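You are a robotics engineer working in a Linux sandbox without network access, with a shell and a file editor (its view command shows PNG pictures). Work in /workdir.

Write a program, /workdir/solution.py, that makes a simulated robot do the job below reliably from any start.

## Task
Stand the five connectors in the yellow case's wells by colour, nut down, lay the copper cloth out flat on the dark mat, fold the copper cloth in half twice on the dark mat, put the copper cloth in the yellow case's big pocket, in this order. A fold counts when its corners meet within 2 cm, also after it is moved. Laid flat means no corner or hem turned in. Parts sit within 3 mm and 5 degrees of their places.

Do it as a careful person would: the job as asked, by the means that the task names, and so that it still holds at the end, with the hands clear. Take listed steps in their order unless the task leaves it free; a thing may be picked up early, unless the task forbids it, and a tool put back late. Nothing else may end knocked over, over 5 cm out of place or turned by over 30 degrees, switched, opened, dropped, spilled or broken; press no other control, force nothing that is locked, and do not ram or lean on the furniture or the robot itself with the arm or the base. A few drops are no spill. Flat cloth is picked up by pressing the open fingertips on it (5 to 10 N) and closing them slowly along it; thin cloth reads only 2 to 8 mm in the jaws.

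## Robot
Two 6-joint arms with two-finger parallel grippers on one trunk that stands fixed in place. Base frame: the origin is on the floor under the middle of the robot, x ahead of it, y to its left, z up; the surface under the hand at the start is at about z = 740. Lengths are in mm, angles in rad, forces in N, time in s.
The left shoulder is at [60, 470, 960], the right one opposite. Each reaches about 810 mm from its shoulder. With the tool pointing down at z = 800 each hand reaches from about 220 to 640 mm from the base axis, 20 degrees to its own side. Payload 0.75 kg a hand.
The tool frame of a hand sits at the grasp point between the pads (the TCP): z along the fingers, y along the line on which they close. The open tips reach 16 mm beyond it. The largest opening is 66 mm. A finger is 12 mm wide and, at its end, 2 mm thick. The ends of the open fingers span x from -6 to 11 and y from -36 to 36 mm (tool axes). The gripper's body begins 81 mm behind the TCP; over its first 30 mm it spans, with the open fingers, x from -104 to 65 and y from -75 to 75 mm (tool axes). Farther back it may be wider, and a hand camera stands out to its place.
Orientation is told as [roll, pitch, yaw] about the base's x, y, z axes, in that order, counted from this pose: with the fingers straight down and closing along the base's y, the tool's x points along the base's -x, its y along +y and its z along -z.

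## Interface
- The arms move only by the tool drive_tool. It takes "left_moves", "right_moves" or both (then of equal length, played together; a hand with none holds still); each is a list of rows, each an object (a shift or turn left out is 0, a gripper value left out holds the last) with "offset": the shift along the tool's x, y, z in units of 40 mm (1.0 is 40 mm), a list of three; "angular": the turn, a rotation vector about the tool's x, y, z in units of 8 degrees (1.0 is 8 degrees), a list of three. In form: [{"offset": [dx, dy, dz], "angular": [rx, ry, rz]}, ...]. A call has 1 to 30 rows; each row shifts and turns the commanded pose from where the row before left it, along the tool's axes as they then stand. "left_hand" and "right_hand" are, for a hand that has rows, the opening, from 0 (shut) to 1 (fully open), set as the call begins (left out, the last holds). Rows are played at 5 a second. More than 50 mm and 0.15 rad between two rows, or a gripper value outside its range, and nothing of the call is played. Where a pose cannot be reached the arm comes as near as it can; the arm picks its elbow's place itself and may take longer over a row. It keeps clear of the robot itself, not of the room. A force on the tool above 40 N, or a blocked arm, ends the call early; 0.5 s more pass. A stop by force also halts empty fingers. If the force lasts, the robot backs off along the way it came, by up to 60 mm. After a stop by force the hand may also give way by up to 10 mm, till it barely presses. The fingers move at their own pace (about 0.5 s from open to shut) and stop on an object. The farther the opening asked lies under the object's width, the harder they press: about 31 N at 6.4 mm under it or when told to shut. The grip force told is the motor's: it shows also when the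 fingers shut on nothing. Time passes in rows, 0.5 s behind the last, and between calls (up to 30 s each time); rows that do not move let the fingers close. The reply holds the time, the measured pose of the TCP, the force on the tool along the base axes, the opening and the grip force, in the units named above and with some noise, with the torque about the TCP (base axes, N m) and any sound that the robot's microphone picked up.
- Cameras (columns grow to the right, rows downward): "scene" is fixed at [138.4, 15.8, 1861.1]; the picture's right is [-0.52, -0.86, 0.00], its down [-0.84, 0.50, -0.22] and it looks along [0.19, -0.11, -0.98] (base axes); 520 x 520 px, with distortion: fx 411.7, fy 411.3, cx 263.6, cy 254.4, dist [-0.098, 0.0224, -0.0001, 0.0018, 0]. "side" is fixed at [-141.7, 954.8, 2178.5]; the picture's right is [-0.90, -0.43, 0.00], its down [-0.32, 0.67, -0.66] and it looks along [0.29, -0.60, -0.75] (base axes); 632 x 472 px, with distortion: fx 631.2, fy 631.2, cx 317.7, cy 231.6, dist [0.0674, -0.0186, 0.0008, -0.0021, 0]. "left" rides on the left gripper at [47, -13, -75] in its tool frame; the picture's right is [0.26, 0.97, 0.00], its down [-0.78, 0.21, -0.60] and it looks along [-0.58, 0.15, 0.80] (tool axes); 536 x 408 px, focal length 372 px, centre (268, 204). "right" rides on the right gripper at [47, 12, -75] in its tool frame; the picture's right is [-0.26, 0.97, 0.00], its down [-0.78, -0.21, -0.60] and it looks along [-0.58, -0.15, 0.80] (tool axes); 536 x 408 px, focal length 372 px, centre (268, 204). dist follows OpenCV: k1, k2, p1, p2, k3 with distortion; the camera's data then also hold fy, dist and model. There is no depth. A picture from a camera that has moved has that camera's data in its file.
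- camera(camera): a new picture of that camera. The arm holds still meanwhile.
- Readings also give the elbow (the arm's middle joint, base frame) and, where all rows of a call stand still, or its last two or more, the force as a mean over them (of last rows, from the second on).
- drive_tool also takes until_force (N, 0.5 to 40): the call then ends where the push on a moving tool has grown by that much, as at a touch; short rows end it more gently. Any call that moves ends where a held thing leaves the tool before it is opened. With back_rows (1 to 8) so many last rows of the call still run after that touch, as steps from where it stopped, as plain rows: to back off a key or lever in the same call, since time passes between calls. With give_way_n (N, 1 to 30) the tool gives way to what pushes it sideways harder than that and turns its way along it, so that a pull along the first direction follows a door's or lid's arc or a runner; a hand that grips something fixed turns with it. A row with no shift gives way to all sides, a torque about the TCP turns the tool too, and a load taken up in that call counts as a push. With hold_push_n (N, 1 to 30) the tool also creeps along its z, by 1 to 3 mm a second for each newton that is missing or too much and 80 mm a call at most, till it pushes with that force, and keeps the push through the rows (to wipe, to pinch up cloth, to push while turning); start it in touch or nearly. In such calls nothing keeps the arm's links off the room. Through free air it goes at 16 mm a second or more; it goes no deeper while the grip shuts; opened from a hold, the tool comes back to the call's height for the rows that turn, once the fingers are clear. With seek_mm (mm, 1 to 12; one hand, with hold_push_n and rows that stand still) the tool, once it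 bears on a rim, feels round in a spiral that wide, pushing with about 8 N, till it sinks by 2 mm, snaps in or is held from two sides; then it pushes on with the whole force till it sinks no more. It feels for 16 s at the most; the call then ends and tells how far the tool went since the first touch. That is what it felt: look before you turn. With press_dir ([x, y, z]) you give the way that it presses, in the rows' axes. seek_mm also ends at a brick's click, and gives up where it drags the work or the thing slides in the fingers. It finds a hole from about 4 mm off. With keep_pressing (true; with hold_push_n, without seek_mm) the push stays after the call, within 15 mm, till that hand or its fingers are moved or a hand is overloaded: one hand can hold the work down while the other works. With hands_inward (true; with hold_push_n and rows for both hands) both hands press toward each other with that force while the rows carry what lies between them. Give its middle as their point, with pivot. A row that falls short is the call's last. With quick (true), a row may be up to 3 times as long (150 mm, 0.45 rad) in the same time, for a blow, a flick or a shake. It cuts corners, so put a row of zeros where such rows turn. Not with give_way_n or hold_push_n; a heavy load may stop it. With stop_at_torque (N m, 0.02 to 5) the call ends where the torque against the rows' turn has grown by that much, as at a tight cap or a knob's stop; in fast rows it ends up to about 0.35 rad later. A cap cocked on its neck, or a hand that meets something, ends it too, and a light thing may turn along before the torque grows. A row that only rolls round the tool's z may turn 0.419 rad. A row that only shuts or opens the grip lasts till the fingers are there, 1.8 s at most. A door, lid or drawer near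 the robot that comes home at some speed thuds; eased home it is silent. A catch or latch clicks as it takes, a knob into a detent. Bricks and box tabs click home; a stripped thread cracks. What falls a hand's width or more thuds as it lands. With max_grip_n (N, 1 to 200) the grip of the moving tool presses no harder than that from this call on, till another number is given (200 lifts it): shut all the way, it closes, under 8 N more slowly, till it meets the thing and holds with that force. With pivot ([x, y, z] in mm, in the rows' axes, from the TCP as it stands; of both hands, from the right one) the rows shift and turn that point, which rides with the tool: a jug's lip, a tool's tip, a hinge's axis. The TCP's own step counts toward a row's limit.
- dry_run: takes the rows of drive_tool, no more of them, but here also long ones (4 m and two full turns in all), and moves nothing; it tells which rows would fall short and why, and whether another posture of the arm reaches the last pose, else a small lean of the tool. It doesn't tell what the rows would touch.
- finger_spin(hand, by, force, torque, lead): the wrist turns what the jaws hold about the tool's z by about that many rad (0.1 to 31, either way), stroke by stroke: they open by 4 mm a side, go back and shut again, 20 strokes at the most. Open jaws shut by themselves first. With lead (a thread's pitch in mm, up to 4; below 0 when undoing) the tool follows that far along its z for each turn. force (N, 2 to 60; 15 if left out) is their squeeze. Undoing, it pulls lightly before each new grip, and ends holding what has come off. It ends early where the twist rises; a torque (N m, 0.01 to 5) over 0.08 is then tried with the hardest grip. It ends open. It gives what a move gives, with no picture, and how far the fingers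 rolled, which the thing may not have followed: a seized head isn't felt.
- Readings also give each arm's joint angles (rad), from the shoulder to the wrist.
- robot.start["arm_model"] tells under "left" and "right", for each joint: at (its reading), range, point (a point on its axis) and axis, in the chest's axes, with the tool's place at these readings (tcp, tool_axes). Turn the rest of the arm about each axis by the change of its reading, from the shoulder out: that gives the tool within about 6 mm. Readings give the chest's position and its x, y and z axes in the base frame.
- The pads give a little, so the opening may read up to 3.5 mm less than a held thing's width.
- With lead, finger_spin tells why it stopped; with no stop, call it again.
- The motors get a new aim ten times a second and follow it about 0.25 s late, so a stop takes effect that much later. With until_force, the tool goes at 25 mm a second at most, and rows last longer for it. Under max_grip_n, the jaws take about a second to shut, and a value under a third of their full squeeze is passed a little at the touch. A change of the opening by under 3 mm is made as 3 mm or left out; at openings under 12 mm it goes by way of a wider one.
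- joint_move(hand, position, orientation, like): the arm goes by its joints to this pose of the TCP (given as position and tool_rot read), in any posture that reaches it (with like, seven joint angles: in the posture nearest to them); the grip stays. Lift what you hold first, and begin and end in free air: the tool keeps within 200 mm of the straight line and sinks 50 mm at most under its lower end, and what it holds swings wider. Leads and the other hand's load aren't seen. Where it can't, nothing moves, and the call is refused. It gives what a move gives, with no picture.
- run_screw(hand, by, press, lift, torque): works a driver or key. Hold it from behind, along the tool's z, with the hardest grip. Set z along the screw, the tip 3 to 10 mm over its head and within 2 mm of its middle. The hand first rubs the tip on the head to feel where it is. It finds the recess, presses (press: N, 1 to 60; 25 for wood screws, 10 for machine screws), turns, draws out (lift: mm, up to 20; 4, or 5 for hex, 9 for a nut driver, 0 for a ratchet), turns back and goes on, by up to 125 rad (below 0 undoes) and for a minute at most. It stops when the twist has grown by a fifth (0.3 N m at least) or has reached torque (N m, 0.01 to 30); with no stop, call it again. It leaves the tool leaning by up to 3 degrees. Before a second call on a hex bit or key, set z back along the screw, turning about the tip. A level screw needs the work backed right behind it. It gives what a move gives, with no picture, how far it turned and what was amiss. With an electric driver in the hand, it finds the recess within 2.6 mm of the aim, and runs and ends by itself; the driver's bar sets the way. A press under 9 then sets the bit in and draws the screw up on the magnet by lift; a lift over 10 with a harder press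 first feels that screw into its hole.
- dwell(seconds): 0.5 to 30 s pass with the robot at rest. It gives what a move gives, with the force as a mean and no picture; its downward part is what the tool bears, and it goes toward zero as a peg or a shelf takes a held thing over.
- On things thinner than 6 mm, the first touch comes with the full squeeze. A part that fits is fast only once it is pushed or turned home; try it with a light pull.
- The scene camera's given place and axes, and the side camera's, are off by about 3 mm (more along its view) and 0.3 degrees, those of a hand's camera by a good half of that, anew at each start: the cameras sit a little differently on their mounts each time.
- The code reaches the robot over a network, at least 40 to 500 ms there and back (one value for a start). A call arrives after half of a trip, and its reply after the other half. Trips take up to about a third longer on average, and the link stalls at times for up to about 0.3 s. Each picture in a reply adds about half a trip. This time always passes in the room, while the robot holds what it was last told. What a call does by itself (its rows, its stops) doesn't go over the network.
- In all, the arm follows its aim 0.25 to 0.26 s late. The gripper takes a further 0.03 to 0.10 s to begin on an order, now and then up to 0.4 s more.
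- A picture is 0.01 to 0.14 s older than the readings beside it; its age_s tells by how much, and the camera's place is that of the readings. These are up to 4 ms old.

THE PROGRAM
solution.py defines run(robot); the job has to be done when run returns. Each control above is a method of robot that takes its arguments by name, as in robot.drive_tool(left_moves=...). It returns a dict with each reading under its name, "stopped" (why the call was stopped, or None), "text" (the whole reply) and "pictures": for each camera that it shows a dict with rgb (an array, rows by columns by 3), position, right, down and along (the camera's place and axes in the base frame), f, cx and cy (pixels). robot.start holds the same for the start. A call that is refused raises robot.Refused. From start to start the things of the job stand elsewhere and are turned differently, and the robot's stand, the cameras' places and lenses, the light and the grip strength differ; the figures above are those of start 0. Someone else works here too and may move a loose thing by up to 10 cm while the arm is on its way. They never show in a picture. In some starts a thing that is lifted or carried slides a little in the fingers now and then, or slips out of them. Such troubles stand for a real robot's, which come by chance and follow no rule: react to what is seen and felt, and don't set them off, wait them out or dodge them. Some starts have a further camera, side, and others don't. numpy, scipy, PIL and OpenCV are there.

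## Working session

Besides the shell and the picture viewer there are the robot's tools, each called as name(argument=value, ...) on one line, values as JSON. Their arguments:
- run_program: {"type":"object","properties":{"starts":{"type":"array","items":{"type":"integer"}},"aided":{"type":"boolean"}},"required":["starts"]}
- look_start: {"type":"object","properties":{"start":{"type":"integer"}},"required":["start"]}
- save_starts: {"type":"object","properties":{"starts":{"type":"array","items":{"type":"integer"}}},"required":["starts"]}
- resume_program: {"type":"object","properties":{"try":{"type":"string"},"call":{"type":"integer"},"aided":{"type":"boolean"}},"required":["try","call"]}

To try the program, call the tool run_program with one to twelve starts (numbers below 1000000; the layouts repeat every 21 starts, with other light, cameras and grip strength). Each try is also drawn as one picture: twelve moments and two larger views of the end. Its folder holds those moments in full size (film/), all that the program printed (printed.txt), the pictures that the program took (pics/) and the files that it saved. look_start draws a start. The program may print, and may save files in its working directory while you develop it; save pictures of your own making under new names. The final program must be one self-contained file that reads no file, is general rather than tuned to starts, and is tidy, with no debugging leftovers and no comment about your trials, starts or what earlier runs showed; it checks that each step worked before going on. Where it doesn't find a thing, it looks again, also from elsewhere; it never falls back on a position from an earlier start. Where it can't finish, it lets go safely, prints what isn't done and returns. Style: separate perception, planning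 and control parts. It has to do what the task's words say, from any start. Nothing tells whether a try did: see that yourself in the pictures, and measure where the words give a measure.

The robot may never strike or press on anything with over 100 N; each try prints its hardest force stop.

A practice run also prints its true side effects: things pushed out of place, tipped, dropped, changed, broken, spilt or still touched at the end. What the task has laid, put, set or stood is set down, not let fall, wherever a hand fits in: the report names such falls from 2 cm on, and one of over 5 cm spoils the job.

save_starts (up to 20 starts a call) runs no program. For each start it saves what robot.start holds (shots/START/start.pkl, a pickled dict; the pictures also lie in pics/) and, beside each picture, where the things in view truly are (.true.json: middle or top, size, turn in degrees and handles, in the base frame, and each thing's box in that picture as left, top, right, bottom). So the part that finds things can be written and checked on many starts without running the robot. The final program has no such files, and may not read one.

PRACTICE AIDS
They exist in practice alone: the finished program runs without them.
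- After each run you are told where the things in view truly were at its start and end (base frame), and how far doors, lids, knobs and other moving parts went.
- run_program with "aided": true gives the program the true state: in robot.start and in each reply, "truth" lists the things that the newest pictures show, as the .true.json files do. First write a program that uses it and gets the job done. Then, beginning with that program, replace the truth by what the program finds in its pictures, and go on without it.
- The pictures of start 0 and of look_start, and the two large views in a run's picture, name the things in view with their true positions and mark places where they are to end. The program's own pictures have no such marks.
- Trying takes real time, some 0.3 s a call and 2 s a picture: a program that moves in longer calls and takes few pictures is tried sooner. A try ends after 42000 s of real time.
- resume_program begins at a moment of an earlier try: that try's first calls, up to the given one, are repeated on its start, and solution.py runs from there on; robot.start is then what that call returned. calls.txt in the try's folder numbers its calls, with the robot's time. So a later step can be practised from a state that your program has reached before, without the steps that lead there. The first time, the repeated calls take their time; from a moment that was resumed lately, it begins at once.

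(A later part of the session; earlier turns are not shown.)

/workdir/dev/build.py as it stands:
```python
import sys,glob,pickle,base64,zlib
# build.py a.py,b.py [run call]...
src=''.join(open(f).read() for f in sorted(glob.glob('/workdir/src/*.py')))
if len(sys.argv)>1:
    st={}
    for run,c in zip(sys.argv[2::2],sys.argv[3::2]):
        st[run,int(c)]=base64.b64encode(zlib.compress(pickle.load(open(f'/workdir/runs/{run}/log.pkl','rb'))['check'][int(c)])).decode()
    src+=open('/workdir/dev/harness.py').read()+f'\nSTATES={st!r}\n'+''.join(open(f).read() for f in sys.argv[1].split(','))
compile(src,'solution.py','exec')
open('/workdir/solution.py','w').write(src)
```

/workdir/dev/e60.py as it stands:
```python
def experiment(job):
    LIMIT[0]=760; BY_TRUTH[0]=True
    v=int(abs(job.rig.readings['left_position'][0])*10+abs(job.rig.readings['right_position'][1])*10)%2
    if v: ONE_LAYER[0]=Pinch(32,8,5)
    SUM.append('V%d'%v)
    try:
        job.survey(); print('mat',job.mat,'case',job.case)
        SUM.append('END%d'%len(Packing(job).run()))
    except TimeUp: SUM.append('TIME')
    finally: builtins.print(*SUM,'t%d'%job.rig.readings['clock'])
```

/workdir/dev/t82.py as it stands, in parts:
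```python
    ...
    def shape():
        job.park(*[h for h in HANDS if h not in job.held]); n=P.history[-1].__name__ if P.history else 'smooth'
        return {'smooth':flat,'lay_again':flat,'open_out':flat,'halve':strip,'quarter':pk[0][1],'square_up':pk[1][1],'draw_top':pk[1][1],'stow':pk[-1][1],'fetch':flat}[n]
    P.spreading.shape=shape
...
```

```bash
cd /workdir/dev; sed -i "s/'lay_again':flat,/'lay_again':flat,'turn_over':flat,'lay_by_near_edge':flat,/" t82.py; timeout 500 python3 t82.py 2>&1 | tail -32 | cut -c1-110; python3 build.py c7.py,c8.py,e60.py
```

```text
  349 s: corners cut off by 3.0, 2.0, 8.0, 3.0 mm
  349 s: turn_over: the cloth covers 104% of its size
  349 s: corners cut off by 3.0, 2.0, 6.0, 10.0 mm
  349 s: smooth: the cloth covers 104% of its size
  349 s: corners cut off by 2.0, 2.0, 2.0, 2.0 mm
  349 s: halve: the cloth covers 104% of its size
  349 s: corners 5.0 and 9.0 mm apart
  349 s: quarter: the cloth covers 53% of its size
  349 s: square_up: the cloth covers 27% of its size
  349 s: corners 25.0 mm apart, the top one off by [25. -1.]
  349 s: draw_top: the cloth covers 27% of its size
  349 s: corners 20.0 mm apart, the top one off by [20. -1.]
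  349 s: draw_top: the cloth covers 27% of its size
  349 s: corners 12.0 mm apart, the top one off by [12. -1.]
  349 s: stow: the cloth covers 27% of its size
  349 s: corners 18.0 mm apart, the top one off by [18. -1.]
  349 s: fetch: the cloth covers 23% of its size
  349 s: corners cut off by 1.0, 1.0, 1.0, 1.0 mm
  349 s: halve: the cloth covers 104% of its size
  349 s: corners 20.0 and 20.0 mm apart
  349 s: fetch: the cloth covers 53% of its size
  349 s: corners cut off by 1.0, 1.0, 1.0, 1.0 mm
  349 s: halve: the cloth covers 104% of its size
  349 s: corners 5.0 and 5.0 mm apart
  349 s: quarter: the cloth covers 53% of its size
  349 s: square_up: the cloth covers 27% of its size
  349 s: corners 12.0 mm apart, the top one off by [12. -1.]
  349 s: draw_top: the cloth covers 27% of its size
  349 s: corners 12.0 mm apart, the top one off by [12. -1.]
  349 s: stow: the cloth covers 27% of its size
  349 s: corners 12.0 mm apart, the top one off by [12. -1.]
[]
```

run_program(starts=[144,145,146,147,148,149,150,151,152,153,154,155], aided=true)

```text
start 144: the program ran to its end; ended at 797 s after 442 calls; force stops 0; side effects: none; picture: runs/070_start144/film.png
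truly, at the start (base frame, mm): red attenuator middle [328.0, -505.0, 768.0], turned 9.0 degrees; orange attenuator middle [275.0, -492.0, 768.0], turned 2.0 degrees; blue attenuator middle [241.0, -216.0, 768.0], turned -95.0 degrees; white finned load middle [422.0, -517.0, 769.0], turned 180.0 degrees; green stub aerial middle [250.0, -301.0, 780.0], turned 69.0 degrees; copper cloth middle [376.0, 340.0, 760.0], its own corners [[441.0, 421.0, 741.0], [361.0, 351.0, 741.0], [284.0, 285.0, 741.0], [455.0, 352.0, 741.0]], 21% lying open; dark mat top [430.0, 20.0, 742.0], turned -90.0 degrees; yellow case's big pocket top [465.0, -325.0, 744.0], turned -90.0 degrees; yellow case middle [435.0, -325.0, 757.0], turned -90.0 degrees; leaflet middle [772.0, -65.0, 873.0], turned -89.0 degrees
truly, at the end (base frame, mm): red attenuator middle [328.0, -505.0, 768.0], turned 9.0 degrees; orange attenuator middle [275.0, -492.0, 768.0], turned 2.0 degrees; blue attenuator middle [241.0, -216.0, 768.0], turned -95.0 degrees; white finned load middle [422.0, -517.0, 769.0], turned 180.0 degrees; green stub aerial middle [250.0, -301.0, 780.0], turned 69.0 degrees; copper cloth middle [426.0, 38.0, 744.0], its own corners [[268.0, 193.0, 756.0], [583.0, 200.0, 750.0], [590.0, -121.0, 744.0], [277.0, -112.0, 752.0]], 99% lying open; dark mat top [430.0, 20.0, 742.0], turned -90.0 degrees; yellow case's big pocket top [465.0, -325.0, 744.0], turned -90.0 degrees; yellow case middle [435.0, -325.0, 757.0], turned -90.0 degrees; leaflet middle [772.0, -65.0, 873.0], turned -89.0 degrees
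V0 21 O D 40 D 43 S 44 L 73 A L 93 A L 96 A L 88 A L 98 B 98 At L 99 TIME t795

start 145: the program ran to its end; ended at 772 s after 393 calls; force stops 0; side effects: shield cloth is still touched; picture: runs/070_start145/film.png
truly, at the start (base frame, mm): red attenuator middle [233.0, -478.0, 768.0], turned 39.0 degrees; orange attenuator middle [247.0, -398.0, 768.0], turned -79.0 degrees; blue attenuator middle [223.0, -313.0, 768.0], turned -94.0 degrees; white finned load middle [383.0, -555.0, 769.0], turned 66.0 degrees; green stub aerial middle [242.0, -560.0, 780.0], turned 35.0 degrees; copper cloth middle [353.0, 261.0, 761.0], its own corners [[437.0, 315.0, 753.0], [353.0, 275.0, 741.0], [264.0, 173.0, 743.0], [426.0, 274.0, 741.0]], 18% lying open; dark mat top [430.0, -30.0, 742.0], turned -90.0 degrees; yellow case's big pocket top [465.0, -375.0, 744.0], turned -90.0 degrees; yellow case middle [435.0, -375.0, 757.0], turned -90.0 degrees
truly, at the end (base frame, mm): red attenuator middle [233.0, -478.0, 768.0], turned 39.0 degrees; orange attenuator middle [247.0, -398.0, 768.0], turned -79.0 degrees; blue attenuator middle [223.0, -313.0, 768.0], turned -94.0 degrees; white finned load middle [383.0, -555.0, 769.0], turned 66.0 degrees; green stub aerial middle [242.0, -560.0, 780.0], turned 35.0 degrees; copper cloth middle [355.0, 249.0, 750.0], its own corners [[311.0, 306.0, 746.0], [365.0, 153.0, 746.0], [407.0, 88.0, 755.0], [334.0, 168.0, 774.0]], 31% lying open; dark mat top [430.0, -30.0, 742.0], turned -90.0 degrees; yellow case's big pocket top [465.0, -375.0, 744.0], turned -90.0 degrees; leaflet middle [809.0, -110.0, 873.0], turned -89.0 degrees
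V0 18 O D 32 D 38 S 48 L 93 A L 99 F1 51 (19) e18 F2 25 (17) FQ g9 27 (24) e25 Dt 27 (19) e19 G D 32 O TIME t771

start 146: the program ran to its end; ended at 519 s after 301 calls; force stops 0; side effects: none; picture: runs/070_start146/film.png
truly, at the start (base frame, mm): red attenuator middle [308.0, -556.0, 768.0], turned 43.0 degrees; orange attenuator middle [227.0, -360.0, 768.0], turned -122.0 degrees; blue attenuator middle [222.0, -280.0, 768.0], turned -91.0 degrees; white finned load middle [254.0, -453.0, 769.0], turned -92.0 degrees; green stub aerial middle [261.0, -313.0, 780.0], turned 127.0 degrees; copper cloth middle [410.0, 294.0, 760.0], its own corners [[468.0, 370.0, 744.0], [405.0, 307.0, 741.0], [325.0, 206.0, 741.0], [484.0, 346.0, 741.0]], 21% lying open; dark mat top [430.0, -30.0, 742.0], turned -90.0 degrees; yellow case's big pocket top [465.0, -375.0, 744.0], turned -90.0 degrees; yellow case middle [435.0, -375.0, 757.0], turned -90.0 degrees
truly, at the end (base frame, mm): red attenuator middle [308.0, -556.0, 768.0], turned 43.0 degrees; orange attenuator middle [227.0, -360.0, 768.0], turned -122.0 degrees; blue attenuator middle [222.0, -280.0, 768.0], turned -91.0 degrees; white finned load middle [254.0, -453.0, 769.0], turned -92.0 degrees; green stub aerial middle [261.0, -313.0, 780.0], turned 127.0 degrees; copper cloth middle [463.0, -362.0, 749.0], its own corners [[388.0, -292.0, 746.0], [385.0, -290.0, 751.0], [374.0, -293.0, 751.0], [378.0, -302.0, 760.0]], 25% lying open; dark mat top [430.0, -30.0, 742.0], turned -90.0 degrees; yellow case's big pocket top [463.0, -325.0, 745.0], turned -87.0 degrees; yellow case middle [433.0, -326.0, 758.0], turned -87.0 degrees; leaflet middle [772.0, -190.0, 873.0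], turned -93.0 degrees
V1 21 O D 38 S 45 L 100 F1 51 (12) e9 F2 27 (23) FQ g7 27 (19) e11 W g5 26 (19) W g18 25 (20) e10 END0 t518

start 147: the program ran to its end; ended at 802 s after 467 calls; force stops 0; side effects: shield cloth is still touched; picture: runs/070_start147/film.png
truly, at the start (base frame, mm): red attenuator middle [313.0, -581.0, 768.0], turned -94.0 degrees; orange attenuator middle [222.0, -409.0, 768.0], turned -172.0 degrees; blue attenuator middle [226.0, -301.0, 768.0], turned -99.0 degrees; white finned load middle [252.0, -523.0, 769.0], turned -159.0 degrees; green stub aerial middle [259.0, -344.0, 780.0], turned -52.0 degrees; copper cloth middle [429.0, 303.0, 762.0], its own corners [[524.0, 330.0, 741.0], [429.0, 302.0, 741.0], [327.0, 242.0, 741.0], [506.0, 333.0, 760.0]], 19% lying open; dark mat top [430.0, -30.0, 742.0], turned -90.0 degrees; yellow case's big pocket top [465.0, -375.0, 744.0], turned -90.0 degrees; yellow case middle [435.0, -375.0, 757.0], turned -90.0 degrees; leaflet middle [777.0, 18.0, 873.0], turned -97.0 degrees
truly, at the end (base frame, mm): red attenuator middle [313.0, -581.0, 768.0], turned -94.0 degrees; orange attenuator middle [222.0, -409.0, 768.0], turned -172.0 degrees; blue attenuator middle [226.0, -301.0, 768.0], turned -99.0 degrees; white finned load middle [252.0, -523.0, 769.0], turned -159.0 degrees; green stub aerial middle [259.0, -344.0, 780.0], turned -52.0 degrees; copper cloth middle [359.0, 306.0, 756.0], its own corners [[278.0, 338.0, 766.0], [279.0, 388.0, 741.0], [415.0, 231.0, 747.0], [365.0, 191.0, 743.0]], 24% lying open; dark mat top [430.0, -30.0, 742.0], turned -90.0 degrees; yellow case's big pocket top [465.0, -375.0, 744.0], turned -90.0 degrees
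V1 19 O D 31 D 37 S 52 L 86 A L 99 B 95 F1 50 (13) e12 F2 26 (25) FQ g5 27 (20) e18 Dt 26 (19) e4 W g6 26 (19) e20 G 17 O D 22 TIME t801

start 148: the program ran to its end; ended at 769 s after 435 calls; force stops 0; side effects: none; picture: runs/070_start148/film.png
truly, at the start (base frame, mm): red attenuator middle [255.0, -479.0, 768.0], turned -88.0 degrees; orange attenuator middle [253.0, -360.0, 768.0], turned -36.0 degrees; blue attenuator middle [227.0, -282.0, 768.0], turned -95.0 degrees; white finned load middle [350.0, -569.0, 769.0], turned 108.0 degrees; green stub aerial middle [292.0, -560.0, 780.0], turned -145.0 degrees; copper cloth middle [443.0, 336.0, 757.0], its own corners [[533.0, 379.0, 741.0], [437.0, 352.0, 741.0], [334.0, 273.0, 741.0], [510.0, 322.0, 741.0]], 21% lying open; dark mat top [430.0, -30.0, 742.0], turned -90.0 degrees; yellow case's big pocket top [465.0, -375.0, 744.0], turned -90.0 degrees; yellow case middle [435.0, -375.0, 757.0], turned -90.0 degrees
truly, at the end (base frame, mm): red attenuator middle [255.0, -479.0, 768.0], turned -88.0 degrees; orange attenuator middle [253.0, -360.0, 768.0], turned -36.0 degrees; blue attenuator middle [227.0, -282.0, 768.0], turned -95.0 degrees; white finned load middle [350.0, -569.0, 769.0], turned 108.0 degrees; green stub aerial middle [292.0, -560.0, 780.0], turned -145.0 degrees; copper cloth middle [412.0, -124.0, 747.0], its own corners [[314.0, -86.0, 745.0], [333.0, -48.0, 746.0], [342.0, -47.0, 747.0], [344.0, -39.0, 749.0]], 28% lying open; dark mat top [430.0, -30.0, 742.0], turned -90.0 degrees; yellow case's big pocket top [465.0, -375.0, 744.0], turned -90.0 degrees; yellow case middle [435.0, -375.0, 757.0], turned -90.0 degrees
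V1 21 O D 34 S 41 L 99 F1 51 (15) e10 F2 ! 12 (44) G D 18 O D 36 S 37 L 87 A L 98 F1 50 (6) e8 F2 t 27 (52) FQ g7 28 (56) e58 TIME t769

start 149: the program ran to its end; ended at 766 s after 438 calls; force stops 0; side effects: none; picture: runs/070_start149/film.png
truly, at the start (base frame, mm): red attenuator middle [251.0, -373.0, 768.0], turned -73.0 degrees; orange attenuator middle [253.0, -451.0, 768.0], turned -97.0 degrees; blue attenuator middle [244.0, -270.0, 768.0], turned -95.0 degrees; white finned load middle [333.0, -562.0, 769.0], turned 32.0 degrees; green stub aerial middle [237.0, -318.0, 780.0], turned 74.0 degrees; copper cloth middle [402.0, 297.0, 759.0], its own corners [[458.0, 384.0, 741.0], [398.0, 311.0, 741.0], [334.0, 197.0, 741.0], [466.0, 361.0, 741.0]], 23% lying open; dark mat top [430.0, -30.0, 742.0], turned -90.0 degrees; yellow case's big pocket top [465.0, -375.0, 744.0], turned -90.0 degrees; yellow case middle [435.0, -375.0, 757.0], turned -90.0 degrees; leaflet middle [789.0, 22.0, 873.0], turned -94.0 degrees
truly, at the end (base frame, mm): red attenuator middle [251.0, -373.0, 768.0], turned -73.0 degrees; orange attenuator middle [253.0, -451.0, 768.0], turned -97.0 degrees; blue attenuator middle [244.0, -270.0, 768.0], turned -95.0 degrees; white finned load middle [333.0, -562.0, 769.0], turned 32.0 degrees; green stub aerial middle [237.0, -318.0, 780.0], turned 74.0 degrees; copper cloth middle [430.0, -9.0, 743.0], its own corners [[267.0, -173.0, 743.0], [585.0, -158.0, 763.0], [589.0, 154.0, 751.0], [273.0, 144.0, 743.0]], 100% lying open; dark mat top [430.0, -30.0, 742.0], turned -90.0 degrees; yellow case's big pocket top [465.0, -375.0, 744.0], turned -90.0 degrees; yellow case middle [435.0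, -375.0, 757.0], turned -90.0 degrees
V1 23 O D 42 S 45 L 99 B 94 An L 100 B 97 An L 98 B 98 An L 99 B 98 An L 99 B 98 An L 100 TIME t765

start 150: the program ran to its end; ended at 766 s after 399 calls; force stops 0; side effects: shield cloth is still touched; picture: runs/070_start150/film.png
truly, at the start (base frame, mm): red attenuator middle [417.0, -635.0, 768.0], turned -1.0 degrees; orange attenuator middle [291.0, -512.0, 768.0], turned -87.0 degrees; blue attenuator middle [296.0, -447.0, 768.0], turned 178.0 degrees; white finned load middle [381.0, -587.0, 769.0], turned -72.0 degrees; green stub aerial middle [304.0, -318.0, 780.0], turned 170.0 degrees; copper cloth middle [471.0, 295.0, 761.0], its own corners [[546.0, 360.0, 749.0], [461.0, 302.0, 741.0], [380.0, 218.0, 741.0], [530.0, 288.0, 752.0]], 17% lying open; dark mat top [480.0, -80.0, 742.0], turned -90.0 degrees; yellow case's big pocket top [515.0, -425.0, 744.0], turned -90.0 degrees; yellow case middle [485.0, -425.0, 757.0], turned -90.0 degrees
truly, at the end (base frame, mm): red attenuator middle [417.0, -635.0, 768.0], turned -1.0 degrees; orange attenuator middle [291.0, -512.0, 768.0], turned -87.0 degrees; blue attenuator middle [296.0, -447.0, 768.0], turned 178.0 degrees; white finned load middle [381.0, -587.0, 769.0], turned -72.0 degrees; green stub aerial middle [304.0, -318.0, 780.0], turned 170.0 degrees; copper cloth middle [471.0, 2.0, 750.0], its own corners [[327.0, 8.0, 746.0], [552.0, 212.0, 743.0], [379.0, -9.0, 743.0], [538.0, -191.0, 772.0]], 50% lying open; dark mat top [480.0, -80.0, 742.0], turned -90.0 degrees; yellow case's big pocket top [515.0, -425.0, 744.0], turned -90.0 degrees; yellow case middle [485.0, -425.0, 757.0], turned -90.0 degrees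; leaflet middle [821.0, -62.0, 873.0], turned -95.0 degrees
V1 17 O D 36 D 35 S 49 L 99 F1 50 (9) e9 F2 27 (53) FQ g6 28 (49) e43 Dt 27 (48) e40 Dt 27 (48) e39 Dt 27 (49) e39 G 20 O D 34 D 52 S 51 TIME t765

start 151: the program ran to its end; ended at 763 s after 440 calls; force stops 0; side effects: shield cloth is still touched; picture: runs/070_start151/film.png
truly, at the start (base frame, mm): red attenuator middle [281.0, -480.0, 768.0], turned -136.0 degrees; orange attenuator middle [445.0, -532.0, 768.0], turned -56.0 degrees; blue attenuator middle [289.0, -280.0, 768.0], turned -80.0 degrees; white finned load middle [378.0, -529.0, 769.0], turned -111.0 degrees; green stub aerial middle [286.0, -369.0, 780.0], turned -108.0 degrees; copper cloth middle [451.0, 274.0, 759.0], its own corners [[503.0, 358.0, 750.0], [448.0, 287.0, 741.0], [364.0, 184.0, 741.0], [534.0, 336.0, 741.0]], 24% lying open; dark mat top [480.0, -30.0, 742.0], turned -90.0 degrees; yellow case's big pocket top [515.0, -375.0, 744.0], turned -90.0 degrees; yellow case middle [485.0, -375.0, 757.0], turned -90.0 degrees
truly, at the end (base frame, mm): red attenuator middle [281.0, -480.0, 768.0], turned -136.0 degrees; orange attenuator middle [445.0, -532.0, 768.0], turned -56.0 degrees; blue attenuator middle [289.0, -280.0, 768.0], turned -80.0 degrees; white finned load middle [378.0, -529.0, 769.0], turned -111.0 degrees; green stub aerial middle [286.0, -369.0, 780.0], turned -108.0 degrees; copper cloth middle [371.0, 265.0, 752.0], its own corners [[375.0, 113.0, 753.0], [487.0, 230.0, 753.0], [332.0, 332.0, 764.0], [296.0, 212.0, 754.0]], 33% lying open; dark mat top [480.0, -30.0, 742.0], turned -90.0 degrees; yellow case's big pocket top [515.0, -375.0, 744.0],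 turned -90.0 degrees
V1 24 O D 49 D 34 S 50 L ! 24 O D 54 S 47 L 89 A L 96 B 97 A L 98 B 99 F1 50 (21) e16 G D 34 O TIME t762

start 152: the program ran to its end; ended at 801 s after 484 calls; force stops 0; side effects: none; picture: runs/070_start152/film.png
truly, at the start (base frame, mm): red attenuator middle [241.0, -361.0, 768.0], turned -16.0 degrees; orange attenuator middle [259.0, -409.0, 768.0], turned -100.0 degrees; blue attenuator middle [241.0, -274.0, 768.0], turned -85.0 degrees; white finned load middle [241.0, -494.0, 769.0], turned 85.0 degrees; green stub aerial middle [238.0, -315.0, 780.0], turned -85.0 degrees; copper cloth middle [439.0, 307.0, 761.0], its own corners [[519.0, 359.0, 741.0], [435.0, 323.0, 741.0], [351.0, 230.0, 741.0], [489.0, 298.0, 741.0]], 19% lying open; dark mat top [430.0, -30.0, 742.0], turned -90.0 degrees; yellow case's big pocket top [465.0, -375.0, 744.0], turned -90.0 degrees; yellow case middle [435.0, -375.0, 757.0], turned -90.0 degrees; leaflet middle [751.0, -135.0, 873.0], turned -89.0 degrees
truly, at the end (base frame, mm): red attenuator middle [241.0, -361.0, 768.0], turned -16.0 degrees; orange attenuator middle [259.0, -409.0, 768.0], turned -100.0 degrees; blue attenuator middle [241.0, -274.0, 768.0], turned -85.0 degrees; white finned load middle [241.0, -494.0, 769.0], turned 85.0 degrees; green stub aerial middle [238.0, -315.0, 780.0], turned -85.0 degrees; copper cloth middle [435.0, -14.0, 744.0], its own corners [[275.0, -171.0, 754.0], [278.0, 134.0, 743.0], [595.0, 150.0, 743.0], [586.0, -165.0, 754.0]], 98% lying open; dark mat top [430.0, -30.0, 742.0], turned -90.0 degrees; yellow case's big pocket top [465.0, -375.0, 744.0], turned -90.0 degrees; yellow case middle [435.0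, -375.0, 757.0], turned -90.0 degrees; leaflet middle [751.0, -135.0, 873.0], turned -89.0 degrees
V1 19 O D 32 D 35 S 49 L 95 A L 99 B 100 F1 50 (22) e14 G D 37 O D 40 S 49 L 95 B 98 An L 97 B 100 An L 98 TIME t800

start 153: the program ran to its end; ended at 795 s after 427 calls; force stops 0; side effects: shield cloth is still touched; picture: runs/070_start153/film.png
truly, at the start (base frame, mm): red attenuator middle [363.0, -630.0, 768.0], turned 31.0 degrees; orange attenuator middle [332.0, -526.0, 768.0], turned -166.0 degrees; blue attenuator middle [253.0, -270.0, 768.0], turned -111.0 degrees; white finned load middle [235.0, -417.0, 769.0], turned 37.0 degrees; green stub aerial middle [257.0, -331.0, 780.0], turned -91.0 degrees; copper cloth middle [365.0, 285.0, 761.0], its own corners [[471.0, 327.0, 760.0], [373.0, 290.0, 741.0], [246.0, 245.0, 741.0], [435.0, 310.0, 766.0]], 21% lying open; dark mat top [430.0, -30.0, 742.0], turned -90.0 degrees; yellow case's big pocket top [465.0, -375.0, 744.0], turned -90.0 degrees; yellow case middle [435.0, -375.0, 757.0], turned -90.0 degrees
truly, at the end (base frame, mm): red attenuator middle [363.0, -630.0, 768.0], turned 31.0 degrees; orange attenuator middle [332.0, -526.0, 768.0], turned -166.0 degrees; blue attenuator middle [253.0, -270.0, 768.0], turned -111.0 degrees; white finned load middle [235.0, -417.0, 769.0], turned 37.0 degrees; green stub aerial middle [257.0, -331.0, 780.0], turned -91.0 degrees; copper cloth middle [329.0, 222.0, 747.0], its own corners [[387.0, 213.0, 749.0], [398.0, 305.0, 751.0], [267.0, 82.0, 745.0], [338.0, 48.0, 743.0]], 53% lying open; dark mat top [430.0, -30.0, 742.0], turned -90.0 degrees; yellow case's big pocket top [478.0, -335.0, 745.0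], turned -92.0 degrees; yellow case middle [447.0, -334.0, 758.0], turned -92.0 degrees
V0 21 O D 45 S 68 L 98 F1 51 (10) e7 F2 27 (58) FQ g9 27 (48) e27 Dt 25 (43) e8 W g6 26 (26) W g17 26 (28) e29 G 19 O D 36 D 35 D 53 TIME t794

start 154: the program ran to its end; ended at 781 s after 438 calls; force stops 0; side effects: shield cloth is still touched; picture: runs/070_start154/film.png
truly, at the start (base frame, mm): red attenuator middle [283.0, -481.0, 768.0], turned 99.0 degrees; orange attenuator middle [291.0, -554.0, 768.0], turned 72.0 degrees; blue attenuator middle [290.0, -317.0, 768.0], turned 33.0 degrees; white finned load middle [342.0, -613.0, 769.0], turned 69.0 degrees; green stub aerial middle [286.0, -374.0, 780.0], turned -111.0 degrees; copper cloth middle [446.0, 298.0, 762.0], its own corners [[522.0, 363.0, 744.0], [443.0, 302.0, 741.0], [377.0, 201.0, 741.0], [520.0, 336.0, 742.0]], 19% lying open; dark mat top [480.0, -80.0, 742.0], turned -90.0 degrees; yellow case's big pocket top [515.0, -425.0, 744.0], turned -90.0 degrees; yellow case middle [485.0, -425.0, 757.0], turned -90.0 degrees
truly, at the end (base frame, mm): red attenuator middle [283.0, -481.0, 768.0], turned 99.0 degrees; orange attenuator middle [291.0, -554.0, 768.0], turned 72.0 degrees; blue attenuator middle [290.0, -317.0, 768.0], turned 33.0 degrees; white finned load middle [342.0, -613.0, 769.0], turned 69.0 degrees; green stub aerial middle [286.0, -374.0, 780.0], turned -111.0 degrees; copper cloth middle [384.0, 215.0, 750.0], its own corners [[361.0, 37.0, 756.0], [422.0, 161.0, 758.0], [325.0, 375.0, 786.0], [407.0, 126.0, 752.0]], 33% lying open; dark mat top [480.0, -80.0, 742.0], turned -90.0 degrees; yellow case's big pocket top [515.0, -425.0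, 744.0], turned -90.0 degrees
V1 19 O D 45 D 45 S 43 L 89 A L 97 A L 99 A L 100 B 100 F1 52 (19) e4 F2 27 (32) FQ g6 27 (31) e19 Dt 27 (23) e28 G 20 O D 34 TIME t780

start 155: the program ran to its end; ended at 767 s after 465 calls; force stops 0; side effects: shield cloth is still touched; picture: runs/070_start155/film.png
truly, at the start (base frame, mm): red attenuator middle [316.0, -553.0, 768.0], turned 145.0 degrees; orange attenuator middle [228.0, -382.0, 768.0], turned -102.0 degrees; blue attenuator middle [251.0, -270.0, 768.0], turned -72.0 degrees; white finned load middle [248.0, -507.0, 769.0], turned -63.0 degrees; green stub aerial middle [252.0, -315.0, 780.0], turned -121.0 degrees; copper cloth middle [384.0, 288.0, 761.0], its own corners [[430.0, 375.0, 753.0], [382.0, 299.0, 741.0], [318.0, 186.0, 741.0], [440.0, 307.0, 748.0]], 20% lying open; dark mat top [430.0, -30.0, 742.0], turned -90.0 degrees; yellow case's big pocket top [465.0, -375.0, 744.0], turned -90.0 degrees; yellow case middle [435.0, -375.0, 757.0], turned -90.0 degrees
truly, at the end (base frame, mm): red attenuator middle [316.0, -553.0, 768.0], turned 145.0 degrees; orange attenuator middle [228.0, -382.0, 768.0], turned -102.0 degrees; blue attenuator middle [251.0, -270.0, 768.0], turned -72.0 degrees; white finned load middle [248.0, -507.0, 769.0], turned -63.0 degrees; green stub aerial middle [252.0, -315.0, 780.0], turned -121.0 degrees; copper cloth middle [471.0, 29.0, 753.0], its own corners [[534.0, -159.0, 777.0], [332.0, 26.0, 743.0], [544.0, 244.0, 748.0], [412.0, -10.0, 745.0]], 48% lying open; dark mat top [430.0, -30.0, 742.0], turned -90.0 degrees; yellow case's big pocket top [465.0, -375.0, 744.0], turned -90.0 degrees; leaflet middle [770.0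, -148.0, 873.0], turned -103.0 degrees; yellow case middle [435.0, -375.0, 757.0], turned -90.0 degrees
V1 20 O D 35 S 48 L 48 O D 47 S 51 L 99 B 97 At L 99 B 100 F1 53 (21) e26 G D 36 O D 38 S 48 TIME t766
```

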